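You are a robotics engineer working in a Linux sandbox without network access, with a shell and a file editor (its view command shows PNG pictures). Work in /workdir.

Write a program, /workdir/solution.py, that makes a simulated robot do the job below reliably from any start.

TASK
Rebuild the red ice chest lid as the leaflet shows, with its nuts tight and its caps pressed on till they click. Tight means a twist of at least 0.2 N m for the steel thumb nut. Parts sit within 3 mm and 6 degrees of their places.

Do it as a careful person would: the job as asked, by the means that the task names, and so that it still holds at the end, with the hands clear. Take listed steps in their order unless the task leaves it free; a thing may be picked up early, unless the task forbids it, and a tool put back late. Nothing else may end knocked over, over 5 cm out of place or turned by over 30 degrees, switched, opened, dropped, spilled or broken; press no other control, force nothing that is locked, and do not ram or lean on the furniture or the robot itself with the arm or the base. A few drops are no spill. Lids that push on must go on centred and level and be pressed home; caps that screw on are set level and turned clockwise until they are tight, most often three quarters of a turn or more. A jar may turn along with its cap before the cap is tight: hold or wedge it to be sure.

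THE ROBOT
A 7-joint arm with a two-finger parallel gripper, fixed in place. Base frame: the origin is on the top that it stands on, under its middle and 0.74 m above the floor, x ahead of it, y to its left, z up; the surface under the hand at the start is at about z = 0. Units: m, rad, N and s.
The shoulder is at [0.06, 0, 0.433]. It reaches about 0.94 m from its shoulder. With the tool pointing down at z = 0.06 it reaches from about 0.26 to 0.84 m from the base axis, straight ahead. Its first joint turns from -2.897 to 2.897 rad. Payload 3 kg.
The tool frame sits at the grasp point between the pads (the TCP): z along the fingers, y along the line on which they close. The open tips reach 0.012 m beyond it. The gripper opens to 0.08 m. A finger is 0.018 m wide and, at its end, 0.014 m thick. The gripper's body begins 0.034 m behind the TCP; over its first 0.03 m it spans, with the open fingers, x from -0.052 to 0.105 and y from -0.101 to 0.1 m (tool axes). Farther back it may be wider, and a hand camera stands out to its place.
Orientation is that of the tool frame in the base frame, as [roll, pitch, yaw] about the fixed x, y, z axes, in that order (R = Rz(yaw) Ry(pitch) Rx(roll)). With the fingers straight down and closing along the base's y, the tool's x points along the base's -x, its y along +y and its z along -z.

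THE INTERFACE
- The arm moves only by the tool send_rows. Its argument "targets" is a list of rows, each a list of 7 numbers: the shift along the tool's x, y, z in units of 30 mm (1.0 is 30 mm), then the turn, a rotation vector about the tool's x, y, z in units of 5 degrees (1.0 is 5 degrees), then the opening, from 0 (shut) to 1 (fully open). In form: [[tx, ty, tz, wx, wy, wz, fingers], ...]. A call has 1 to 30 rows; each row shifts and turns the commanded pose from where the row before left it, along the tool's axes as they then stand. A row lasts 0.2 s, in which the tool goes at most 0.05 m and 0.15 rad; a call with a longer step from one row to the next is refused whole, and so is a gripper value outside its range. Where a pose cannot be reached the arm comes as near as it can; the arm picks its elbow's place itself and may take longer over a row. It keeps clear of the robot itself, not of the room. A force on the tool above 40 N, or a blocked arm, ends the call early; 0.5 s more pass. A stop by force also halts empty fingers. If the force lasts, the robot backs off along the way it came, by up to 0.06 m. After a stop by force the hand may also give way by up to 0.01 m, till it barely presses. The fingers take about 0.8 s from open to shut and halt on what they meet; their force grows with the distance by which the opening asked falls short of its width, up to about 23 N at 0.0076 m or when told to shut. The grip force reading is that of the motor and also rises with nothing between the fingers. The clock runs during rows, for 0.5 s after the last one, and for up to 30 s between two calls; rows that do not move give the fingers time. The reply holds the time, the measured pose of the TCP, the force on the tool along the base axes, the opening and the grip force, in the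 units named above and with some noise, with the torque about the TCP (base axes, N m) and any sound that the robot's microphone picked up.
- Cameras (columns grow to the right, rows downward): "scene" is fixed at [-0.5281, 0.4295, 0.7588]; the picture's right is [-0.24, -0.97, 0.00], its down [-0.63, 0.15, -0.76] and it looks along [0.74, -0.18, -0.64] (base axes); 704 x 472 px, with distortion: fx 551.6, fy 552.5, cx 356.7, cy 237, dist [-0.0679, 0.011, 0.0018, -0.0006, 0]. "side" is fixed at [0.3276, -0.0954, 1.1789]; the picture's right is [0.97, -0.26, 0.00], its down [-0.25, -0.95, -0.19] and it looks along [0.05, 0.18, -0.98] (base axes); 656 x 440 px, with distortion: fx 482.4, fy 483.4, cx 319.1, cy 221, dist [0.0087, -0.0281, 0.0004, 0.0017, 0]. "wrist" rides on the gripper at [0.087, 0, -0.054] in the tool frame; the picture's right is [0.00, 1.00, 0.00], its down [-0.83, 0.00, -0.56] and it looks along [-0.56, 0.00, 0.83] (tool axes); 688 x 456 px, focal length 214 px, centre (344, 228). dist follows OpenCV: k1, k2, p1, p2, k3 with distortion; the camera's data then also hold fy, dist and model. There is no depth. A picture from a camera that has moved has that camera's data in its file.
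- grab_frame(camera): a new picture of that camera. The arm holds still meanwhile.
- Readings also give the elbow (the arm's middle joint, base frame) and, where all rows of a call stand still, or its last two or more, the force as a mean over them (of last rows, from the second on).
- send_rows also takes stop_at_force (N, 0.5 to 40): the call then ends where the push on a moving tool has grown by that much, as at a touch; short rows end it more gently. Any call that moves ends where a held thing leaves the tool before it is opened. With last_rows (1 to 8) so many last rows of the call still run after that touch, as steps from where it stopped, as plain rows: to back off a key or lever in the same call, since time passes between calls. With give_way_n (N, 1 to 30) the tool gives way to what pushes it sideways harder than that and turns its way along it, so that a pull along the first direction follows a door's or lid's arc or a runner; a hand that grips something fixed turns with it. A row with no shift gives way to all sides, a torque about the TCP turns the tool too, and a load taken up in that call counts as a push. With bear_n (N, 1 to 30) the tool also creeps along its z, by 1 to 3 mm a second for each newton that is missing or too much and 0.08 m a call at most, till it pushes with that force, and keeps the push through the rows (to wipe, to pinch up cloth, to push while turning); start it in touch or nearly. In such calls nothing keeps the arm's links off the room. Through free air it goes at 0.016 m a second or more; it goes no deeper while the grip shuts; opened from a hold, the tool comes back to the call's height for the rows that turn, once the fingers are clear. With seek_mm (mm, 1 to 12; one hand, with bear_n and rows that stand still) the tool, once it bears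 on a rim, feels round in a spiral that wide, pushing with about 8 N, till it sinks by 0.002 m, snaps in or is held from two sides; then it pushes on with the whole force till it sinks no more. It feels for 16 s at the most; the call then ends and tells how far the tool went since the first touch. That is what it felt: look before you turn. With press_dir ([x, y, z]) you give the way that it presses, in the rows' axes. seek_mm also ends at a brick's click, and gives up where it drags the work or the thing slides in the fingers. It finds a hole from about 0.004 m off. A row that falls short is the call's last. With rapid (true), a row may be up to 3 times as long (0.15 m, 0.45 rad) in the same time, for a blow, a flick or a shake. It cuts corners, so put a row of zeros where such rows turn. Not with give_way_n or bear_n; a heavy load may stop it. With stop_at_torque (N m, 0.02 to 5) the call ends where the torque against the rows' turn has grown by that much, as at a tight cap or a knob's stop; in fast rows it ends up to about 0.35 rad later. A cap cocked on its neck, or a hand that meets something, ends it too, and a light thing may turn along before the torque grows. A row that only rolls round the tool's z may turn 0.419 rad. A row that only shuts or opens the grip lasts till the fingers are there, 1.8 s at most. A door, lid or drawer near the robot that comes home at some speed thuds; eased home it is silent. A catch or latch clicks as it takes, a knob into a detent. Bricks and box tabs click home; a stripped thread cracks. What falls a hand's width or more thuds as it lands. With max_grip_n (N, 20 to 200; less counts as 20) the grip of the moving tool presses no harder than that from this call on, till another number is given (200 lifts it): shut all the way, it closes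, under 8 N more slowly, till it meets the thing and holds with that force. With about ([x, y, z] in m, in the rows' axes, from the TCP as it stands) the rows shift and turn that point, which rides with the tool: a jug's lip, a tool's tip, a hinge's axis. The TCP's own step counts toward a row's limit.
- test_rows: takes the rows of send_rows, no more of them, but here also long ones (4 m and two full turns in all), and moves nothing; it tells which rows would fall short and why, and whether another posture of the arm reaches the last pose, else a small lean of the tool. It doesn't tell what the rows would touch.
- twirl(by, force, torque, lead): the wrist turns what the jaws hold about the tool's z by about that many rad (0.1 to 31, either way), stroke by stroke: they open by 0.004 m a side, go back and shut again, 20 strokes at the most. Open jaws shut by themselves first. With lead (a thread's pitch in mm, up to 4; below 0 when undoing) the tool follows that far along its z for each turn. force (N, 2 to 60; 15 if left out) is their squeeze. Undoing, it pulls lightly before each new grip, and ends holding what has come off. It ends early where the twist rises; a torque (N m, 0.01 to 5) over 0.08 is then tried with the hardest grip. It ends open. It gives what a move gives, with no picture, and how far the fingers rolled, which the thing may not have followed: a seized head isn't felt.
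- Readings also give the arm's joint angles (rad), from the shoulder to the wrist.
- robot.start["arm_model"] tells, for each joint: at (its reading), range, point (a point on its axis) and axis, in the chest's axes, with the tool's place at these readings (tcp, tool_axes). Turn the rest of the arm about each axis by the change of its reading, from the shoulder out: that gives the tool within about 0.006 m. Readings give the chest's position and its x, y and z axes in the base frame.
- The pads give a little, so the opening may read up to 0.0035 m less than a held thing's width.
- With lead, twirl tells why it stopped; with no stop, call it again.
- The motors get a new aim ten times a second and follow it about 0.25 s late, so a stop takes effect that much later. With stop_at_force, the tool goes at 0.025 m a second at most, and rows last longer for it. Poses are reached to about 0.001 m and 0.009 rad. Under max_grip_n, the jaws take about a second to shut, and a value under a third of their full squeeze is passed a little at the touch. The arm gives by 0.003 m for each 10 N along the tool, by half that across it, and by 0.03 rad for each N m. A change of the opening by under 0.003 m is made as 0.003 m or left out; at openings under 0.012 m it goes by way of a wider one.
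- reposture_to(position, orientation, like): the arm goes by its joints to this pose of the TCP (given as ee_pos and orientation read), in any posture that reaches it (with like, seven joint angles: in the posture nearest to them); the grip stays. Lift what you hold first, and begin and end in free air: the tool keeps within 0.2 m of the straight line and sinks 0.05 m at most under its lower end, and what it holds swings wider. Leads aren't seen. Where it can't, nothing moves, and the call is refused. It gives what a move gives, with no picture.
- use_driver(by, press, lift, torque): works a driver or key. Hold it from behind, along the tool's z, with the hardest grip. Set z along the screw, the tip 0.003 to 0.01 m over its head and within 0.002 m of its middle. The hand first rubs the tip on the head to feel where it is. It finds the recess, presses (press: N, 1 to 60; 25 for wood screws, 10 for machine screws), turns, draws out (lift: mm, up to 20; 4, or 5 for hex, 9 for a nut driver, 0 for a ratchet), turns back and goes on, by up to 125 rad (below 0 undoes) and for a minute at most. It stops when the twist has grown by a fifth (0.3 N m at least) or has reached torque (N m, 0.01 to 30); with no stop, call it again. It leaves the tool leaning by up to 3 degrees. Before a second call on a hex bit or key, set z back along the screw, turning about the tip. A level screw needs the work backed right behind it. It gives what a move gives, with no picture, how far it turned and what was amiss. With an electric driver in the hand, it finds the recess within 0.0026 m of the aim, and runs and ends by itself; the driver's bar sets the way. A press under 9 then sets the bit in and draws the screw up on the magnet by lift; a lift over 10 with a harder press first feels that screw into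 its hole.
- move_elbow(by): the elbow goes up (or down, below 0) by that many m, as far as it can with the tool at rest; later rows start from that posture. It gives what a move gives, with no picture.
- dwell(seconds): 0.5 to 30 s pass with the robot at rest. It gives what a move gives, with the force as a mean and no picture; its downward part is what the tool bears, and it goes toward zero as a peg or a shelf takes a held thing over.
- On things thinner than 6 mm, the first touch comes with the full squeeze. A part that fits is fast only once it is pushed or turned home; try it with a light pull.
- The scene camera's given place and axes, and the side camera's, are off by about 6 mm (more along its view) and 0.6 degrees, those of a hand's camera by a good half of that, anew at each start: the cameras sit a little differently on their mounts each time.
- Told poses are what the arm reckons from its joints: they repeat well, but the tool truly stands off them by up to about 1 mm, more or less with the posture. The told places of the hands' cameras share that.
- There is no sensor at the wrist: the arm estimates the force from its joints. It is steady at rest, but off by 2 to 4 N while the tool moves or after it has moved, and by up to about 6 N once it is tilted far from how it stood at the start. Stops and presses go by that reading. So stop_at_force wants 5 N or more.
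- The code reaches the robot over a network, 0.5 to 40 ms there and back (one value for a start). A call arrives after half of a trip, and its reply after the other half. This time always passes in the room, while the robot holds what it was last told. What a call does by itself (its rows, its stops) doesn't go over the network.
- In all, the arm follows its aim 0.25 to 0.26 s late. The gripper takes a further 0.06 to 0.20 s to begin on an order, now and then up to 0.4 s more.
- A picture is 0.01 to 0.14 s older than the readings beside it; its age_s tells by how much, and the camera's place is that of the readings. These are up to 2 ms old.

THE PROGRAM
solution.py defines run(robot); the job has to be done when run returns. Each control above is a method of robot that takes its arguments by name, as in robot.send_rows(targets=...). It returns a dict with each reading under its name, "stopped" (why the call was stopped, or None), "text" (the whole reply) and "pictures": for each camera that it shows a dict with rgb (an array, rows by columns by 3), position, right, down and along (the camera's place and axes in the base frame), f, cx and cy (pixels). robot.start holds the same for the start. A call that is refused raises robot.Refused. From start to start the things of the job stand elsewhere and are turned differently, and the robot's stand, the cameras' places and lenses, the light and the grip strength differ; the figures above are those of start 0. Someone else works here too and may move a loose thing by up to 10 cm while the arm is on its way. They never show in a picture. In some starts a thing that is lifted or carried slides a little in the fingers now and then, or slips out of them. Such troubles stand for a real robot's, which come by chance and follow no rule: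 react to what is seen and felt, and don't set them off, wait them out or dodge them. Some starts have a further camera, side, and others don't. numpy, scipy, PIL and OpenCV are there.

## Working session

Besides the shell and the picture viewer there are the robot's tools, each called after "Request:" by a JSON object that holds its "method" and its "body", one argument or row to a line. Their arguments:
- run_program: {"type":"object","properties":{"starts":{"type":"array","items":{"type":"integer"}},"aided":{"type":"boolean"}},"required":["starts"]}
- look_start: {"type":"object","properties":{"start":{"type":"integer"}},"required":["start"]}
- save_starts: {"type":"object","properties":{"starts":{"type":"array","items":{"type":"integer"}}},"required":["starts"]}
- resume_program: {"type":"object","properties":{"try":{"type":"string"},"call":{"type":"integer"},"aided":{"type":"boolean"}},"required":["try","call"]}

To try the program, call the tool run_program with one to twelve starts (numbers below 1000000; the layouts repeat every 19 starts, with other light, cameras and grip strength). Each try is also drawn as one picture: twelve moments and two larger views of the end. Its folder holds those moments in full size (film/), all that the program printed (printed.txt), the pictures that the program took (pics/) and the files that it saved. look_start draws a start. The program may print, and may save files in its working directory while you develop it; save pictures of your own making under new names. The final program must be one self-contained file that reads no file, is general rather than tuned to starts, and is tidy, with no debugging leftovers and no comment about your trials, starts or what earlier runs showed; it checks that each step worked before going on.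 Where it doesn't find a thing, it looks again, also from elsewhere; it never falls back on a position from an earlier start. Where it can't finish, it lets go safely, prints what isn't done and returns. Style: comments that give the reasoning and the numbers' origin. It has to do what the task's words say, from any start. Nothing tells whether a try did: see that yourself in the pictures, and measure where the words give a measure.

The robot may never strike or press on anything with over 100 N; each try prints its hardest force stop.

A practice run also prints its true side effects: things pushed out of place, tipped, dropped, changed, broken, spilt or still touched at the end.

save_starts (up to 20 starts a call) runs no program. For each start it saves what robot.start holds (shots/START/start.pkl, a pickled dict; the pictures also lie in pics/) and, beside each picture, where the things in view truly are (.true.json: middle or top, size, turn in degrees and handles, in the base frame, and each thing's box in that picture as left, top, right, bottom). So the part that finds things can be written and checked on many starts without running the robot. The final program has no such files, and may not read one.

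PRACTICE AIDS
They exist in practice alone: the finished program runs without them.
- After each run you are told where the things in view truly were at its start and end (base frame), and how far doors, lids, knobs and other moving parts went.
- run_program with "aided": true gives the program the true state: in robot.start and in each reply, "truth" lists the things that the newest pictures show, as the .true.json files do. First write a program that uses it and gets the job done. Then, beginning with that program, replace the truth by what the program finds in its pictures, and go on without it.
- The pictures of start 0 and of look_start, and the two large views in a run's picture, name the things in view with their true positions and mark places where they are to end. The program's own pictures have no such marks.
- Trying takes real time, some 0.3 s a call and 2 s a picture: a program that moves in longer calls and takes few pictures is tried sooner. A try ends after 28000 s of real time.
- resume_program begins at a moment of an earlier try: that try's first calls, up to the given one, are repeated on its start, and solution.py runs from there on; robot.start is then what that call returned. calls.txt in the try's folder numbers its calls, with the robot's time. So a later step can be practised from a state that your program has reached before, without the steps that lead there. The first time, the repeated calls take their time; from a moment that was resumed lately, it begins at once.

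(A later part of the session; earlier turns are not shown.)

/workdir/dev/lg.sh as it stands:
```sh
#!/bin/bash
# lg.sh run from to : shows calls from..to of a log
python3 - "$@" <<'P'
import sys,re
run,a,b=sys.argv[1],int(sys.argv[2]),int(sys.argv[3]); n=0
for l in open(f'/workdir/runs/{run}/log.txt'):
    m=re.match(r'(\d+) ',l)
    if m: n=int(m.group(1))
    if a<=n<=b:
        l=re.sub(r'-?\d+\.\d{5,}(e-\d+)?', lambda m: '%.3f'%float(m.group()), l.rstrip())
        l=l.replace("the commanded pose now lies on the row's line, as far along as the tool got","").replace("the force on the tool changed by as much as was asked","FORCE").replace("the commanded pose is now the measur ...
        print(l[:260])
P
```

```bash
cd /workdir; bash dev/lg.sh 020_start64 466 546 | cut -c1-230; bash dev/lg.sh 020_start64 117 165 | cut -c1-230
```

```text
466 t753 rows [0.0,0.0,0.0,0.0,0.0,0.0,38.0,1] -> [0.0252,-0.4022,0.1232] F [0.34,0.72,-2.82] T [0.15,0.08,0.01] op 0.0378 0.0
467 t755 repo [0.265,-0.25,0.096] -> [0.2651,-0.25,0.0962] F [0.1,1.3,0.1] T [-0.12,-0.15,-0.14] op 0.0378 0.1 q [-0.87,0.39,-0.03,2.86,-0.07,-0.11,1.53]
468 grab_frame pic 87
# inspect [('nut',0.72,71)] [ 0.7 -0.3  0. ]
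469 t756 rows [0.3,0.7,40.0,0.0,-0.0,-0.0,38.0,2] -> [0.2654,-0.2503,0.0556] F [-1.8,0.4,-1.2] T [0.06,-0.24,-0.15] op 0.0378 0.0
470 t758 rows [-0.0,0.0,35.0,0.0,-0.0,-0.0,38.0,2] 6 -> [0.2654,-0.2508,0.0211] F [-1.3,0.2,-1.6] T [-0.04,-0.16,-0.12] op 0.0378 0.1
471 t759 rows [0.0,0.0,0.0,0.0,0.0,0.0,0.0,1] 200 -> [0.2652,-0.2506,0.0206] F [-1.61,-0.05,-2.16] T [0.0,-0.16,-0.14] op 0.0238 28.4
472 t760 rows [-0.0,0.0,-50.0,0.0,-0.0,-0.0,0.0,3] -> [0.2653,-0.2505,0.0714] F [-1.0,0.2,-2.2] T [-0.06,-0.32,-0.23] op 0.0238 28.4
   inhand [-0.7  0.2 -0.2] yaw 34.3 tilt 0
473 t763 repo [-0.003,-0.325,0.11] -> [-0.0029,-0.3255,0.1102] F [1.2,0.6,-2.4] T [0.26,-0.07,-0.22] op 0.0238 28.0 q [-1.74,0.33,-0.03,2.86,-0.05,-0.05,1.43]
   inhand [-0.2 -0.5 -0.4] yaw 34.3 tilt 0
474 grab_frame pic 88
# shell 0.14 7 [ -1.97  -0.89   0.1  -10.56] [ 1.51  1.    0.46 10.38]
475 t764 rows [0.0,0.0,0.0,-0.0,-0.0,-0.0,0.0,1] -> [-0.0028,-0.3255,0.11] F [1.05,0.53,-2.44] T [0.26,-0.09,-0.22] op 0.0238 27.9
   inhand [-0.3 -0.5  0.4] yaw 34.3 tilt 0
476 t770 repo [0.082,-0.432,0.115] -> [0.0817,-0.4323,0.1147] F [-1.1,0.7,-1.3] T [0.01,0.02,-0.11] op 0.0238 28.1 q [-1.54,0.48,0.02,2.34,0.01,0.68,-3.1]
   inhand [-0.6 -0.3 -0.1] yaw 32.5 tilt 20
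477 grab_frame pic 89
478 t776 repo [0.083,-0.437,0.113] -> [0.0826,-0.4368,0.1128] F [-0.9,2.1,-1.7] T [-0.04,-0.15,-0.27] op 0.0238 28.1 q [-1.56,0.49,0.03,2.32,0.0,0.68,0.04]
   inhand [-0.1  0.4  2.1] yaw 30.1 tilt 22
479 grab_frame pic 90
# follow 0.2 41 [3.19 0.88] 0.562
# follow 0.27 45 [-11.08 -17.84] -0.283
480 t777 repo [0.083,-0.442,0.248] -> [0.0828,-0.4421,0.2477] F [-1.3,1.0,-2.5] T [0.06,-0.16,-0.09] op 0.0238 28.0 q [-1.52,0.03,0.0,2.59,0.0,0.52,0.05]
   inhand [-0.1  0.2  2.1] yaw 32.0 tilt 1
481 grab_frame pic 91
482 t782 repo [0.082,-0.363,0.248] -> [0.082,-0.3626,0.248] F [-0.7,0.2,-1.4] T [0.12,-0.13,-0.09] op 0.0238 28.0 q [-1.45,-0.18,-0.07,2.84,-0.03,0.47,-3.05]
   inhand [ 0.1 -0.   2.4] yaw 32.1 tilt 2
483 grab_frame pic 92
# follow 0.13 49 [-56.96  -9.42] 0.168
# follow 0.18 60 [133.13   7.37] -0.092
# follow 0.25 96 [12.9  -9.49] -0.175
##  the shell was not found again; trying again
484 t787 repo [0.265,-0.25,0.071] -> [0.265,-0.2497,0.0703] F [-1.4,1.0,-2.4] T [0.04,-0.3,0.05] op 0.0238 28.1 q [-0.87,0.5,-0.04,2.82,-0.1,-0.18,-3.15]
   inhand [0.1 0.2 2.7] yaw 32.1 tilt 1
485 t788 rows [0.1,0.0,42.0,0.0,0.0,0.0,0.0,2] -> [0.264,-0.2495,0.0287] F [-2.1,0.6,-1.5] T [0.01,-0.21,-0.11] op 0.0238 27.9
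   inhand [-0.5 -0.4  2.1] yaw 32.2 tilt 1
486 t789 rows [0.0,0.0,9.0,0.0,0.0,0.0,0.0,4] 6 -> [0.2642,-0.2499,0.0233] F [-1.9,0.6,-1.0] T [0.05,-0.32,-0.15] op 0.0238 28.0 <<stopped in row 4: FORCE; >>
   inhand [-0.2  0.2  2.7] yaw 32.2 tilt 1
487 t790 rows [0.0,0.0,3.7,0.0,0.0,0.0,0.0,2] 6 -> [0.2642,-0.2499,0.0232] F [-2.2,0.5,-0.9] T [0.01,-0.3,-0.16] op 0.0238 28.0 <<stopped in row 2: FORCE; >>
   inhand [-0.2  0.2  2.6] yaw 31.2 tilt 0
488 t791 rows [0.0,0.0,0.0,0.0,0.0,0.0,30.0,1] -> [0.2643,-0.25,0.0231] F [-2.18,0.5,-0.39] T [0.02,-0.32,-0.16] op 0.0297 0.0
   inhand [-0.4  0.2  2.5] yaw 31.2 tilt 0
489 t792 rows [-0.1,-0.0,-47.4,0.0,0.0,0.0,30.0,3] -> [0.2641,-0.25,0.0701] F [0.2,1.2,-0.7] T [0.07,-0.19,-0.28] op 0.0297 0.0
490 t794 rows [0.0,0.0,0.0,0.0,0.0,0.0,38.0,1] -> [0.2642,-0.2499,0.0703] F [0.48,0.98,-0.58] T [0.09,-0.14,-0.29] op 0.0375 0.0
491 t795 repo [0.265,-0.25,0.096] -> [0.2642,-0.25,0.0966] F [-0.5,0.2,-0.6] T [0.2,-0.28,-0.27] op 0.0375 0.1 q [-0.87,0.39,-0.05,2.86,-0.17,-0.11,-3.11]
492 grab_frame pic 93
# inspect [('nut',0.8,78)] [0.63 0.35 0.  ]
493 t796 rows [0.2,-0.7,40.0,0.0,-0.0,0.0,38.0,2] -> [0.2653,-0.2495,0.0559] F [-1.7,2.2,-0.9] T [-0.16,-0.19,-0.05] op 0.0375 0.0
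494 t798 rows [0.0,0.0,35.0,0.0,-0.0,0.0,38.0,2] 6 -> [0.2655,-0.2501,0.0206] F [-2.3,0.2,-1.1] T [0.18,-0.24,-0.09] op 0.0375 0.0
495 t799 rows [0.0,0.0,0.0,0.0,0.0,0.0,0.0,1] 200 -> [0.2654,-0.2501,0.0207] F [-2.38,0.35,-0.78] T [0.16,-0.23,-0.1] op 0.0235 28.1
496 t801 rows [0.0,0.0,-50.0,0.0,-0.0,0.0,0.0,3] -> [0.2651,-0.2496,0.0711] F [-0.8,-0.2,-1.8] T [0.22,-0.15,-0.27] op 0.0235 27.6
   inhand [-0.2 -0.4  0.4] yaw 31.2 tilt 0
497 t804 repo [-0.002,-0.325,0.11] -> [-0.0028,-0.3254,0.1104] F [1.0,1.3,-2.1] T [0.04,-0.1,-0.21] op 0.0235 27.6 q [-1.78,0.33,-0.01,2.86,-0.1,-0.05,-2.99]
   inhand [-1.3 -0.4 -0.3] yaw 31.2 tilt 0
498 grab_frame pic 94
# shell 0.16 8 [ 2.26 -0.41  0.14  9.05] [ 1.02  1.22  0.41 12.2 ]
499 t804 rows [0.0,0.0,-0.0,-0.0,-0.0,0.0,0.0,1] -> [-0.0024,-0.3254,0.1103] F [0.99,1.3,-2.06] T [0.04,-0.09,-0.2] op 0.0235 28.0
   inhand [-1.2 -0.  -0.4] yaw 31.2 tilt 0
500 t806 repo [0.082,-0.432,0.115] -> [0.0815,-0.4327,0.1149] F [-1.0,1.8,-1.5] T [-0.17,-0.13,-0.15] op 0.0235 28.4 q [-1.56,0.48,0.03,2.33,0.0,0.68,-3.1]
   inhand [-1.4  0.5  0.5] yaw 29.3 tilt 20
501 grab_frame pic 95
502 t811 repo [0.083,-0.437,0.113] -> [0.0832,-0.437,0.1131] F [-1.4,0.5,-0.9] T [0.08,-0.23,-0.26] op 0.0235 27.9 q [-1.56,0.49,0.03,2.32,0.0,0.68,0.04]
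   inhand [-0.7 -0.2 -0.2] yaw 29.1 tilt 20
503 grab_frame pic 96
# follow 0.25 51 [3.06 0.16] 0.676
# follow 0.27 46 [-10.46 -16.76] -0.256
504 t813 repo [0.083,-0.442,0.248] -> [0.0833,-0.4421,0.2485] F [0.6,1.2,-2.6] T [-0.02,-0.08,-0.08] op 0.0235 27.7 q [-1.52,0.03,0.0,2.59,-0.0,0.53,0.05]
   inhand [-0.7 -0.3  0.8] yaw 30.9 tilt 0
505 grab_frame pic 97
506 t818 repo [0.082,-0.363,0.248] -> [0.0819,-0.3631,0.2482] F [-0.8,-0.4,-2.2] T [0.14,-0.23,0.03] op 0.0235 28.2 q [-1.45,-0.18,-0.07,2.84,-0.04,0.48,-3.06]
   inhand [-0.9 -0.1  0.5] yaw 30.9 tilt 0
507 grab_frame pic 98
# follow 0.18 67 [-55.83  -9.86] 0.542
# follow 0.23 74 [132.27 -10.84] 0.997
# follow 0.23 92 [12.64 -9.39] 0.207
##  the shell was not found again; trying again
508 t824 repo [0.265,-0.25,0.071] -> [0.2649,-0.2501,0.0706] F [-1.4,1.1,-1.1] T [-0.04,-0.27,-0.09] op 0.0235 28.0 q [-0.88,0.5,-0.03,2.82,-0.1,-0.18,-3.16]
   inhand [-1.2 -0.1 -0.1] yaw 31.3 tilt 0
509 t825 rows [0.1,-0.0,42.0,0.0,-0.0,-0.0,0.0,2] -> [0.2647,-0.251,0.0292] F [-0.2,0.2,-0.3] T [0.21,-0.2,-0.16] op 0.0235 28.3
   inhand [-0.9 -0.1  0.5] yaw 31.4 tilt 0
510 t827 rows [0.0,-0.0,9.0,0.0,-0.0,-0.0,0.0,3] 6 -> [0.2646,-0.2505,0.021] F [-0.3,0.5,-1.3] T [0.01,-0.16,-0.15] op 0.0235 27.9 <<stopped in row 3: FORCE; >>
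   inhand [-0.5  0.1  0.3] yaw 31.4 tilt 0
511 t828 rows [0.0,0.0,0.0,0.0,0.0,0.0,30.0,1] -> [0.2646,-0.2505,0.021] F [-0.29,0.58,-1.09] T [0.01,-0.14,-0.15] op 0.0297 0.0
   inhand [-0.5  0.1  0.3] yaw 31.4 tilt 0
512 t829 rows [-0.1,0.0,-49.7,0.0,-0.0,-0.0,30.0,3] -> [0.2642,-0.2499,0.0703] F [-0.6,1.7,-1.9] T [0.15,-0.09,-0.17] op 0.0297 0.1
513 t831 rows [0.0,0.0,0.0,0.0,0.0,0.0,38.0,1] -> [0.2644,-0.2502,0.0701] F [-0.55,1.76,-1.82] T [0.16,-0.08,-0.17] op 0.0375 0.1
514 t832 repo [0.265,-0.25,0.096] -> [0.2646,-0.2505,0.0962] F [0.3,-0.1,-1.2] T [0.27,-0.08,-0.2] op 0.0375 0.0 q [-0.9,0.39,-0.04,2.86,-0.17,-0.1,-3.11]
515 grab_frame pic 99
# inspect [('nut',0.8,78)] [0.51 0.59 0.  ]
516 t833 rows [-0.1,-0.8,40.0,0.0,-0.0,0.0,38.0,2] -> [0.2647,-0.2497,0.0557] F [-0.8,-0.2,-0.4] T [0.07,-0.27,-0.12] op 0.0375 0.0
517 t835 rows [0.0,0.0,35.0,0.0,-0.0,0.0,38.0,2] 6 -> [0.2652,-0.2495,0.0214] F [-0.9,0.9,-1.1] T [0.01,-0.3,-0.02] op 0.0375 0.1
518 t836 rows [0.0,0.0,0.0,0.0,0.0,0.0,0.0,1] 200 -> [0.2652,-0.2495,0.0213] F [-0.83,0.89,-1.55] T [-0.01,-0.31,-0.04] op 0.0235 28.1
519 t837 rows [0.0,0.0,-50.0,0.0,-0.0,0.0,0.0,3] -> [0.2647,-0.2491,0.0713] F [-0.8,1.6,-2.0] T [-0.31,0.05,-0.11] op 0.0235 28.0
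   inhand [ 0.1 -0.3  0. ] yaw 30.4 tilt 0
520 t840 repo [-0.002,-0.325,0.111] -> [-0.0032,-0.3248,0.1108] F [-1.0,0.6,-1.9] T [0.23,-0.31,-0.03] op 0.0235 28.1 q [-1.76,0.33,-0.02,2.87,-0.07,-0.06,-3.02]
   inhand [-0.9  0.  -0.5] yaw 30.0 tilt 0
521 grab_frame pic 100
# shell 0.18 9 [ 2.94 -0.13  0.11  9.5 ] [ 0.88  1.53  0.38 12.51]
522 t841 rows [-0.0,0.0,0.0,-0.0,0.0,-0.0,0.0,1] -> [-0.0027,-0.3249,0.1106] F [-0.94,0.69,-1.97] T [0.15,-0.35,-0.01] op 0.0235 28.1
   inhand [-1.2 -0.5 -0.7] yaw 30.5 tilt 0
523 t843 repo [0.082,-0.432,0.115] -> [0.0821,-0.432,0.1155] F [-2.0,0.9,-1.2] T [-0.03,-0.31,-0.39] op 0.0235 27.9 q [-1.54,0.48,0.02,2.34,0.0,0.68,-3.1]
   inhand [-0.8  0.1  0.2] yaw 29.3 tilt 20
524 grab_frame pic 101
525 t848 repo [0.083,-0.437,0.113] -> [0.0827,-0.4367,0.1133] F [-0.8,-0.2,-2.0] T [0.12,-0.15,-0.19] op 0.0235 27.9 q [-1.56,0.49,0.04,2.32,-0.0,0.69,0.04]
   inhand [-0.4  0.3 -0.4] yaw 28.8 tilt 20
526 grab_frame pic 102
# follow 0.21 43 [3.33 0.75] 0.957
# follow 0.29 48 [-10.09 -16.44] -0.194
527 t850 repo [0.083,-0.442,0.248] -> [0.0829,-0.4414,0.2482] F [-0.6,-0.4,-1.9] T [0.17,-0.07,-0.34] op 0.0235 28.1 q [-1.53,0.03,0.01,2.59,-0.0,0.53,0.05]
   inhand [-0.7  0.1 -0.1] yaw 30.8 tilt 0
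528 grab_frame pic 103
529 t855 repo [0.082,-0.363,0.248] -> [0.0818,-0.3633,0.2477] F [-0.3,0.4,-2.1] T [0.1,-0.05,-0.1] op 0.0235 27.6 q [-1.45,-0.17,-0.06,2.84,-0.03,0.48,-3.05]
   inhand [-0.3 -0.2  0.4] yaw 30.3 tilt 1
530 grab_frame pic 104
# follow 0.14 52 [-54.22  -7.92] -0.498
# follow 0.2 65 [133.05  -9.42] -1.277
# follow 0.18 73 [12.72 10.03] 0.202
##  the shell was not found again; trying again
531 t862 repo [0.265,-0.25,0.071] -> [0.2647,-0.2499,0.0713] F [-2.3,-0.2,-1.0] T [0.16,-0.35,0.01] op 0.0235 28.4 q [-0.87,0.5,-0.03,2.82,-0.1,-0.18,-3.16]
   inhand [-1.2 -0.1  0. ] yaw 30.2 tilt 0
532 t863 rows [-0.1,0.0,42.0,0.0,0.0,-0.0,0.0,2] -> [0.2647,-0.2503,0.0295] F [-1.2,0.0,-1.1] T [0.19,-0.22,-0.04] op 0.0235 28.4
   inhand [-0.7  0.3  0.2] yaw 30.2 tilt 0
533 t865 rows [-0.0,0.0,9.0,0.0,0.0,-0.0,0.0,4] 6 -> [0.2643,-0.2503,0.0211] F [-1.4,0.3,-1.6] T [0.11,-0.02,-0.04] op 0.0235 28.1 <<stopped in row 4: FORCE; >>
   inhand [-0.5  0.  -0.2] yaw 30.2 tilt 0
534 t866 rows [0.0,0.0,0.0,0.0,0.0,0.0,30.0,1] -> [0.2643,-0.2503,0.021] F [-1.14,0.13,-2.41] T [0.1,-0.02,-0.04] op 0.0297 0.1
   inhand [-0.5  0.  -0.3] yaw 30.2 tilt 0
535 t868 rows [0.1,-0.0,-50.2,0.0,0.0,-0.0,30.0,3] -> [0.2639,-0.2503,0.0711] F [0.3,0.4,-2.0] T [0.14,-0.05,-0.12] op 0.0297 0.1
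536 t870 rows [0.0,0.0,0.0,0.0,0.0,0.0,38.0,1] -> [0.264,-0.2504,0.0709] F [0.15,0.39,-1.89] T [0.13,-0.06,-0.12] op 0.0375 0.0
537 t870 repo [0.265,-0.25,0.096] -> [0.2644,-0.2501,0.0964] F [-1.3,0.9,-1.9] T [-0.13,-0.14,-0.23] op 0.0375 0.2 q [-0.88,0.39,-0.04,2.86,-0.16,-0.11,-3.12]
538 grab_frame pic 105
# inspect [('nut',0.85,83)] [0.35 0.16 0.  ]
539 t872 rows [0.1,-0.4,40.0,0.0,-0.0,0.0,38.0,2] -> [0.2652,-0.25,0.0556] F [-0.9,0.4,-1.2] T [0.02,-0.11,-0.03] op 0.0375 0.0
540 t874 rows [0.0,0.0,35.0,0.0,-0.0,0.0,38.0,2] 6 -> [0.2648,-0.2506,0.0208] F [-0.4,2.2,-2.1] T [-0.09,-0.06,-0.13] op 0.0375 0.0
541 t875 rows [0.0,0.0,0.0,0.0,0.0,0.0,0.0,1] 200 -> [0.2648,-0.2505,0.0207] F [-0.47,2.28,-2.12] T [-0.09,-0.06,-0.12] op 0.0235 28.0
542 t876 rows [0.0,0.0,-50.0,0.0,-0.0,0.0,0.0,3] -> [0.2646,-0.2498,0.071] F [-0.8,0.3,-2.3] T [-0.01,-0.25,-0.15] op 0.0235 27.9
   inhand [-0.8 -0.1  0.3] yaw 30.2 tilt 0
543 t879 repo [-0.002,-0.325,0.11] -> [-0.0028,-0.3252,0.1102] F [-0.7,1.1,-1.6] T [0.14,-0.16,-0.24] op 0.0235 28.3 q [-1.76,0.33,-0.03,2.86,-0.13,-0.05,-2.97]
   inhand [-1.2 -0.5  0.5] yaw 30.2 tilt 0
544 grab_frame pic 106
# shell 0.22 11 [ 3.89 -0.12  0.14  5.05] [ 0.83  1.46  0.35 11.17]
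545 t880 rows [0.0,-0.0,0.0,-0.0,0.0,-0.0,0.0,1] -> [-0.0025,-0.3252,0.1101] F [-0.79,1.11,-1.66] T [0.14,-0.17,-0.25] op 0.0235 27.6
   inhand [-1.1 -0.2  0.4] yaw 30.2 tilt 0
546 t882 repo [0.082,-0.432,0.115] -> [0.0821,-0.4322,0.1154] F [-1.9,-0.4,-2.1] T [0.13,-0.13,-0.29] op 0.0235 27.9 q [-1.55,0.48,0.02,2.34,0.01,0.68,-3.11]
   inhand [-0.8  0.1  0.8] yaw 29.1 tilt 20
117 grab_frame pic 22
# shell 0.99 180 [-0.33 -0.55  0.   -0.46] [0.11 0.08 0.09 0.87]
118 t240 rows [-0.6,-0.3,31.5,-0.0,-0.0,0.0,0.0,3] -> [-0.0093,-0.4022,0.0606] F [0.3,-0.4,0.0] T [0.29,-0.02,-0.08] op 0.0249 18.6
   inhand [0.7 0.3 0.7] yaw 0.5 tilt 0
119 t241 rows [-0.0,-0.0,18.5,-0.0,0.0,0.0,0.0,7] 6 -> [-0.0094,-0.403,0.042] F [-0.9,0.0,-1.6] T [0.22,0.06,-0.11] op 0.0249 18.6
   inhand [0.5 0.4 0.1] yaw 0.5 tilt 0
# down [ 0.01 -0.65  0.3 ]
# down [ 0.01 -0.65  0.3 ]
# down [ 0.01 -0.65  0.3 ]
# down [ 0.01 -0.65  0.3 ]
120 t242 rows [0.0,0.0,0.0,0.0,0.0,0.0,47.0,1] -> [-0.0094,-0.4029,0.0416] F [-0.71,-0.39,-1.49] T [0.26,0.03,-0.08] op 0.0468 0.0
   inhand [0.3 0.4 3.7] yaw 0.5 tilt 0
121 t243 rows [0.0,0.0,-20.8,-0.0,0.0,0.0,47.0,1] -> [-0.0093,-0.4024,0.0627] F [-0.1,1.2,-1.8] T [0.02,0.06,-0.09] op 0.0468 0.1
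122 t244 rows [0.0,0.0,0.0,0.0,0.0,0.0,20.0,1] -> [-0.0092,-0.4025,0.0626] F [-0.12,1.15,-1.52] T [0.04,0.07,-0.07] op 0.0199 0.0
123 t245 rows [0.7,-0.0,0.0,-0.0,0.0,0.0,20.0,1] -> [-0.0092,-0.4025,0.0626] F [-0.1,1.2,-1.5] T [0.03,0.07,-0.08] op 0.0199 0.1
124 t247 rows [-0.0,-0.0,14.0,-0.0,0.0,0.0,20.0,7] 6 -> [-0.0096,-0.402,0.0497] F [0.2,1.6,0.8] T [-0.21,0.03,0.01] op 0.0199 0.0
# pressed [-0.2  -0.35 -0.8 ]
125 t248 rows [-0.7,0.0,-14.0,-0.0,0.0,0.0,20.0,1] -> [-0.0088,-0.4019,0.0629] F [0.1,0.9,-1.1] T [0.03,0.01,-0.27] op 0.0199 0.0
126 t249 rows [0.0,0.0,0.0,0.0,0.0,0.0,47.0,1] -> [-0.0088,-0.402,0.0629] F [0.07,0.93,-0.95] T [0.02,0.02,-0.27] op 0.0468 0.1
127 t250 rows [0.6,0.3,-29.2,0.0,0.0,-0.0,47.0,2] -> [-0.0086,-0.4018,0.0924] F [0.5,0.9,-1.9] T [0.15,0.18,-0.34] op 0.0468 0.1
128 grab_frame pic 23
# verify long foam 0.92 68 [-0.18  0.65] -0.224
# TRUTH long foam block [ 0.07  0.25 15.  ] 180.0 0 [0.008,0.038]
# ===== short foam cpu 42
129 t251 rows [0.0,0.0,0.0,0.0,0.0,0.0,55.0,1] -> [-0.0086,-0.4019,0.0922] F [0.62,0.87,-1.8] T [0.16,0.17,-0.34] op 0.0549 0.1
130 t253 repo [0.244,-0.358,0.098] -> [0.2438,-0.3578,0.0983] F [-0.9,-0.3,-2.6] T [0.03,-0.23,-0.16] op 0.0549 0.0 q [-1.09,0.44,-0.0,2.64,0.04,0.06,-0.87]
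131 t255 repo [0.417,-0.175,0.104] -> [0.417,-0.1747,0.104] F [-1.2,0.0,-0.4] T [-0.11,-0.25,0.04] op 0.0549 0.2 q [-0.47,0.42,0.0,2.66,-0.04,0.06,-1.47]
132 grab_frame pic 24
# inspect [('short foam',0.86,67),('long foam',0.62,60)] [0.81 0.8  0.  ]
133 t256 rows [-1.1,-0.3,40.0,0.0,-0.0,2.8,55.0,2] -> [0.4178,-0.1739,0.0641] F [0.9,1.2,-0.8] T [-0.03,0.04,0.11] op 0.0549 0.1
134 t258 rows [-0.0,-0.0,35.0,0.0,-0.0,-0.0,55.0,2] 6 -> [0.4178,-0.1738,0.0293] F [0.3,0.1,-1.1] T [0.17,-0.17,0.03] op 0.0549 0.0
135 grab_frame pic 25
# last look 0.71 41 [0.31 0.61 0.  ]
136 t259 rows [0.0,0.0,0.0,0.0,0.0,0.0,0.0,1] 22 -> [0.4179,-0.1741,0.0298] F [0.22,0.13,-0.14] T [0.13,-0.06,0.02] op 0.0291 11.4
137 t260 rows [-0.0,-0.0,-50.0,0.0,-0.0,-0.0,0.0,3] -> [0.4178,-0.1739,0.0791] F [-0.2,1.1,-0.8] T [-0.06,0.06,-0.33] op 0.0249 18.4
   inhand [0.5 0.6 0.6] yaw -0.1 tilt 0
138 t264 repo [0.268,-0.342,0.1] -> [0.2676,-0.3435,0.101] F [0.4,1.9,-0.5] T [-0.12,0.02,-0.14] op 0.0249 18.6 q [-1.03,0.43,0.0,2.65,-0.03,0.07,-0.72]
   inhand [0.6 0.3 0.5] yaw 0.4 tilt 0
139 t265 repo [0.05,-0.402,0.121] -> [0.0499,-0.4023,0.1217] F [-0.7,1.7,-0.6] T [0.03,0.08,-0.02] op 0.0249 18.7 q [-1.59,0.36,-0.0,2.67,0.03,0.12,-0.04]
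   inhand [0.3 0.1 0.2] yaw 0.2 tilt 0
140 t266 repo [0.05,-0.402,0.091] -> [0.0497,-0.4021,0.0913] F [-1.4,0.5,-1.0] T [-0.02,-0.13,-0.01] op 0.0249 18.0 q [-1.59,0.47,0.0,2.63,0.04,0.04,-0.04]
   inhand [ 0.1  0.3 -0.2] yaw 0.6 tilt 0
141 grab_frame pic 26
# shell 0.99 186 [-0.32 -0.61  0.41 -0.38] [0.09 0.06 0.08 0.71]
142 t267 rows [-0.6,-0.3,31.5,0.0,0.0,0.0,0.0,3] -> [0.0497,-0.4025,0.0603] F [-0.6,0.9,-0.3] T [-0.14,0.04,0.04] op 0.0249 18.7
   inhand [0.5 0.3 0.8] yaw 0.6 tilt 0
143 t269 rows [0.0,0.0,18.5,-0.0,0.0,-0.0,0.0,7] 6 -> [0.0498,-0.4027,0.0415] F [-0.1,0.8,-1.7] T [-0.12,0.0,-0.05] op 0.0249 18.3
   inhand [-0.3  0.2 -0. ] yaw 0.6 tilt 0
# down [ 0.2  -0.31  0.2 ]
# down [ 0.2  -0.31  0.2 ]
# down [ 0.2  -0.31  0.2 ]
# down [ 0.2  -0.31  0.2 ]
144 t270 rows [0.0,0.0,0.0,0.0,0.0,0.0,47.0,1] -> [0.0498,-0.4027,0.0414] F [-0.14,0.92,-1.78] T [-0.12,0.0,-0.07] op 0.0468 0.1
   inhand [0.7 0.2 3.9] yaw 0.6 tilt 0
145 t271 rows [-0.0,-0.0,-21.2,-0.0,0.0,-0.0,47.0,1] -> [0.0494,-0.4021,0.063] F [-0.8,-0.2,-1.2] T [0.19,-0.14,-0.19] op 0.0468 0.0
146 t272 rows [0.0,0.0,0.0,0.0,0.0,0.0,20.0,1] -> [0.0494,-0.4021,0.0628] F [-0.68,-0.01,-0.99] T [0.13,-0.12,-0.1] op 0.0199 0.0
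147 t273 rows [0.0,0.0,-0.0,-0.0,0.0,-0.0,20.0,1] -> [0.0494,-0.4021,0.0628] F [-0.68,0.02,-1.0] T [0.13,-0.12,-0.11] op 0.0199 0.0
148 t275 rows [0.0,0.0,14.0,-0.0,0.0,-0.0,20.0,7] 6 -> [0.0494,-0.4027,0.0497] F [0.5,1.6,2.0] T [0.07,0.05,0.01] op 0.0199 0.0
# pressed [-0.2  -0.34 -0.8 ]
149 t276 rows [-0.0,-0.0,-14.0,-0.0,0.0,-0.0,20.0,1] -> [0.0495,-0.4018,0.0626] F [0.5,0.1,-1.1] T [-0.07,0.04,-0.08] op 0.0199 0.1
150 t277 rows [0.0,0.0,0.0,0.0,0.0,0.0,47.0,1] -> [0.0499,-0.4028,0.0625] F [0.36,0.79,-0.96] T [-0.12,0.11,-0.07] op 0.0468 0.0
151 t278 rows [0.6,0.3,-28.8,-0.0,-0.0,-0.0,47.0,2] -> [0.0501,-0.4018,0.0917] F [-1.0,0.5,-1.1] T [0.02,0.05,-0.17] op 0.0468 0.0
152 grab_frame pic 27
# verify short foam 0.89 50 [-0.01 -0.14] -0.455
# TRUTH short foam block [ 0.08 -0.26 15.  ] 0.0 0 [0.008,0.038]
# ===== short foam cpu 44
153 t279 rows [0.0,0.0,0.0,0.0,0.0,0.0,55.0,1] -> [0.05,-0.4018,0.0914] F [-0.92,0.67,-1.1] T [0.01,0.08,-0.17] op 0.0549 0.0
154 t282 repo [0.403,-0.219,0.098] -> [0.4028,-0.2188,0.0979] F [-0.2,1.7,0.2] T [-0.15,-0.07,-0.12] op 0.0549 0.0 q [-0.56,0.45,0.0,2.63,0.02,0.06,0.14]
155 t284 repo [0.429,0.183,0.104] -> [0.4283,0.183,0.1046] F [-0.4,1.1,1.4] T [0.06,-0.08,-0.04] op 0.0549 0.0 q [0.47,0.43,-0.01,2.62,-0.01,0.09,0.35]
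156 grab_frame pic 28
# inspect [('short foam',0.85,66),('long foam',0.55,53)] [ 2.3  -0.84  0.  ]
157 t285 rows [-2.2,-1.1,40.0,0.0,-0.0,3.6,55.0,2] -> [0.4309,0.1822,0.064] F [-0.9,-0.2,-1.0] T [0.14,0.01,-0.21] op 0.0549 0.0
158 t287 rows [-0.0,-0.0,35.0,0.0,0.0,-0.0,55.0,2] 6 -> [0.4309,0.1818,0.0291] F [0.5,0.6,-0.5] T [0.13,0.16,-0.09] op 0.0549 0.1
159 grab_frame pic 29
# last look 0.67 39 [ 0.22 -0.06  0.  ]
160 t288 rows [0.0,0.0,0.0,0.0,0.0,0.0,0.0,1] 22 -> [0.431,0.1817,0.0299] F [0.7,0.17,0.54] T [0.1,0.18,0.02] op 0.0272 16.1
161 t290 rows [-0.0,-0.0,-50.0,0.0,0.0,-0.0,0.0,3] -> [0.431,0.182,0.079] F [0.7,0.7,-1.3] T [-0.03,0.05,-0.28] op 0.0249 18.1
   inhand [0.9 0.1 0.4] yaw 0.4 tilt 0
162 t293 repo [0.42,-0.195,0.101] -> [0.4206,-0.1956,0.1008] F [0.8,1.1,-2.1] T [0.08,0.23,-0.12] op 0.0249 17.9 q [-0.49,0.44,-0.01,2.62,0.01,0.09,0.26]
   inhand [ 1.5 -0.6  0.2] yaw 0.4 tilt 0
163 t296 repo [0.109,-0.402,0.121] -> [0.1082,-0.4022,0.1213] F [0.3,1.1,-0.1] T [0.02,-0.07,0.01] op 0.0249 18.2 q [-1.42,0.36,-0.02,2.66,0.04,0.12,0.1]
   inhand [ 1.2 -0.2  0.6] yaw 0.5 tilt 0
164 t297 repo [0.109,-0.402,0.091] -> [0.1089,-0.4023,0.0918] F [0.8,0.7,-1.8] T [-0.17,0.06,-0.09] op 0.0249 17.8 q [-1.43,0.47,-0.0,2.63,0.05,0.05,0.09]
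   inhand [1.3 0.1 0.1] yaw 0.5 tilt 0
165 grab_frame pic 30
# shell 0.98 145 [-0.34 -0.24 -0.11 -0.24] [0.1  0.06 0.1  0.76]
```

```bash
cd /workdir; grep -n "#" runs/020_start58/log.txt | cut -c1-360 | grep -v hardship | tail -60
```

```text
9:# study 0.99 262
12:# study 1.0 233
15:# study 1.0 243
39:# survey 13 [('liner', [0.667, -0.207], 0.76), ('short foam', [0.562, -0.427], 0.88), ('long foam', [0.44, -0.454], 0.86), ('long foam', [0.298, -0.432], 0.83), ('short foam', [0.09, -0.339], 0.79), ('latch', [0.112, -0.461], 0.72), ('hinge', [0.2, -0.441], 0.71), ('hinge', [0.16, -0.347], 0.66), ('nut', [0.173, -0.065], 0.79), ('nut', [0.153, -0.175], 0.
55:# ===== long foam cpu 29
59:# inspect [('long foam', 1.0, 96), ('short foam', 0.74, 58)] [-0.75 -0.77  0.  ]
63:# last look 0.96 67 [-1.02 -0.39  0.  ]
70:# shell 0.98 196 [-0.57 -0.18  0.12 -3.36] [0.11 0.12 0.1  1.18]
75:# down [-0.21  0.43  0.4 ]
76:# down [-0.21  0.43  0.4 ]
77:# down [-0.21  0.43  0.4 ]
78:# down [-0.21  0.43  0.4 ]
85:# pressed [ 0.62 -0.11 -0.7 ]
90:# verify long foam 0.82 61 [0.05 0.06] -0.702975993474123
91:# TRUTH long foam block [-0.15  0.69 15.  ] 179.0 0 [0.008, 0.038]
92:# ===== short foam cpu 30
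96:# inspect [('short foam', 0.88, 69), ('long foam', 0.57, 55)] [-1.11  0.17  0.  ]
100:# last look 0.74 46 [ 0.12 -1.27  0.  ]
109:# shell 0.95 178 [-0.34 -1.09  0.18 -4.85] [0.1  0.07 0.09 0.86]
114:# down [-0.01  0.47  0.3 ]
115:# down [-0.01  0.47  0.3 ]
116:# down [-0.01  0.47  0.3 ]
117:# down [-0.01  0.47  0.3 ]
124:# pressed [ 0.59  0.18 -1.4 ]
129:# verify short foam 0.91 51 [-0.42  0.22] -0.5412643289212282
130:# TRUTH short foam block [-0.15  0.87 15.  ] 179.0 0 [0.008, 0.038]
131:# ===== short foam cpu 33
135:# inspect [('short foam', 0.85, 66), ('long foam', 0.49, 47)] [0.25 0.77 0.  ]
139:# last look 0.87 54 [ 0.93 -0.57  0.  ]
148:# shell 0.93 143 [ 0.1  -0.6  -0.05 -3.74] [0.11 0.07 0.09 0.82]
153:# down [0.14 0.06 0.4 ]
154:# down [0.14 0.06 0.4 ]
155:# down [0.14 0.06 0.4 ]
156:# down [0.14 0.06 0.4 ]
163:# pressed [ 0.24 -0.18 -1.2 ]
168:# verify short foam 0.89 50 [-0.87 -1.13] -0.09481252267107958
169:# TRUTH short foam block [-0.15  0.05 15.  ] 0.0 0 [0.008, 0.038]
170:# ===== long foam cpu 36
174:# inspect [('long foam', 0.73, 70), ('short foam', 0.47, 37)] [ 1.3  -0.61  0.  ]
178:# last look 0.81 72 [ 0.29 -0.29  0.  ]
181:##  the fingers closed to 0 mm on the long foam; trying again
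190:# search [ 0.44 -0.45  0.  ] 3 [('long foam', [0.435, -0.485], 0.6)]
191:##  no long foam can be reached; trying again
204:# search [ 0.43 -0.48  0.  ] 3 [('long foam', [0.435, -0.485], 0.47)]
205:##  no long foam can be reached; trying again
218:# search [ 0.43 -0.48  0.  ] 3 [('long foam', [0.435, -0.485], 0.47)]
219:##  no long foam can be reached; trying again
232:# search [ 0.43 -0.48  0.  ] 3 [('long foam', [0.435, -0.485], 0.47)]
233:##  no long foam can be reached; trying again
246:# search [ 0.43 -0.48  0.  ] 3 [('long foam', [0.435, -0.485], 0.47)]
247:##  no long foam can be reached; trying again
260:# search [ 0.43 -0.48  0.  ] 3 [('long foam', [0.435, -0.485], 0.46)]
261:##  no long foam can be reached; trying again
274:# search [ 0.43 -0.48  0.  ] 3 [('long foam', [0.435, -0.485], 0.47)]
275:##  no long foam can be reached; trying again
288:# search [ 0.43 -0.48  0.  ] 3 [('long foam', [0.435, -0.485], 0.47)]
289:##  no long foam can be reached; trying again
302:# search [ 0.43 -0.48  0.  ] 3 [('long foam', [0.435, -0.485], 0.47)]
303:##  no long foam can be reached; trying again
304:# Traceback (most recent call last):
```

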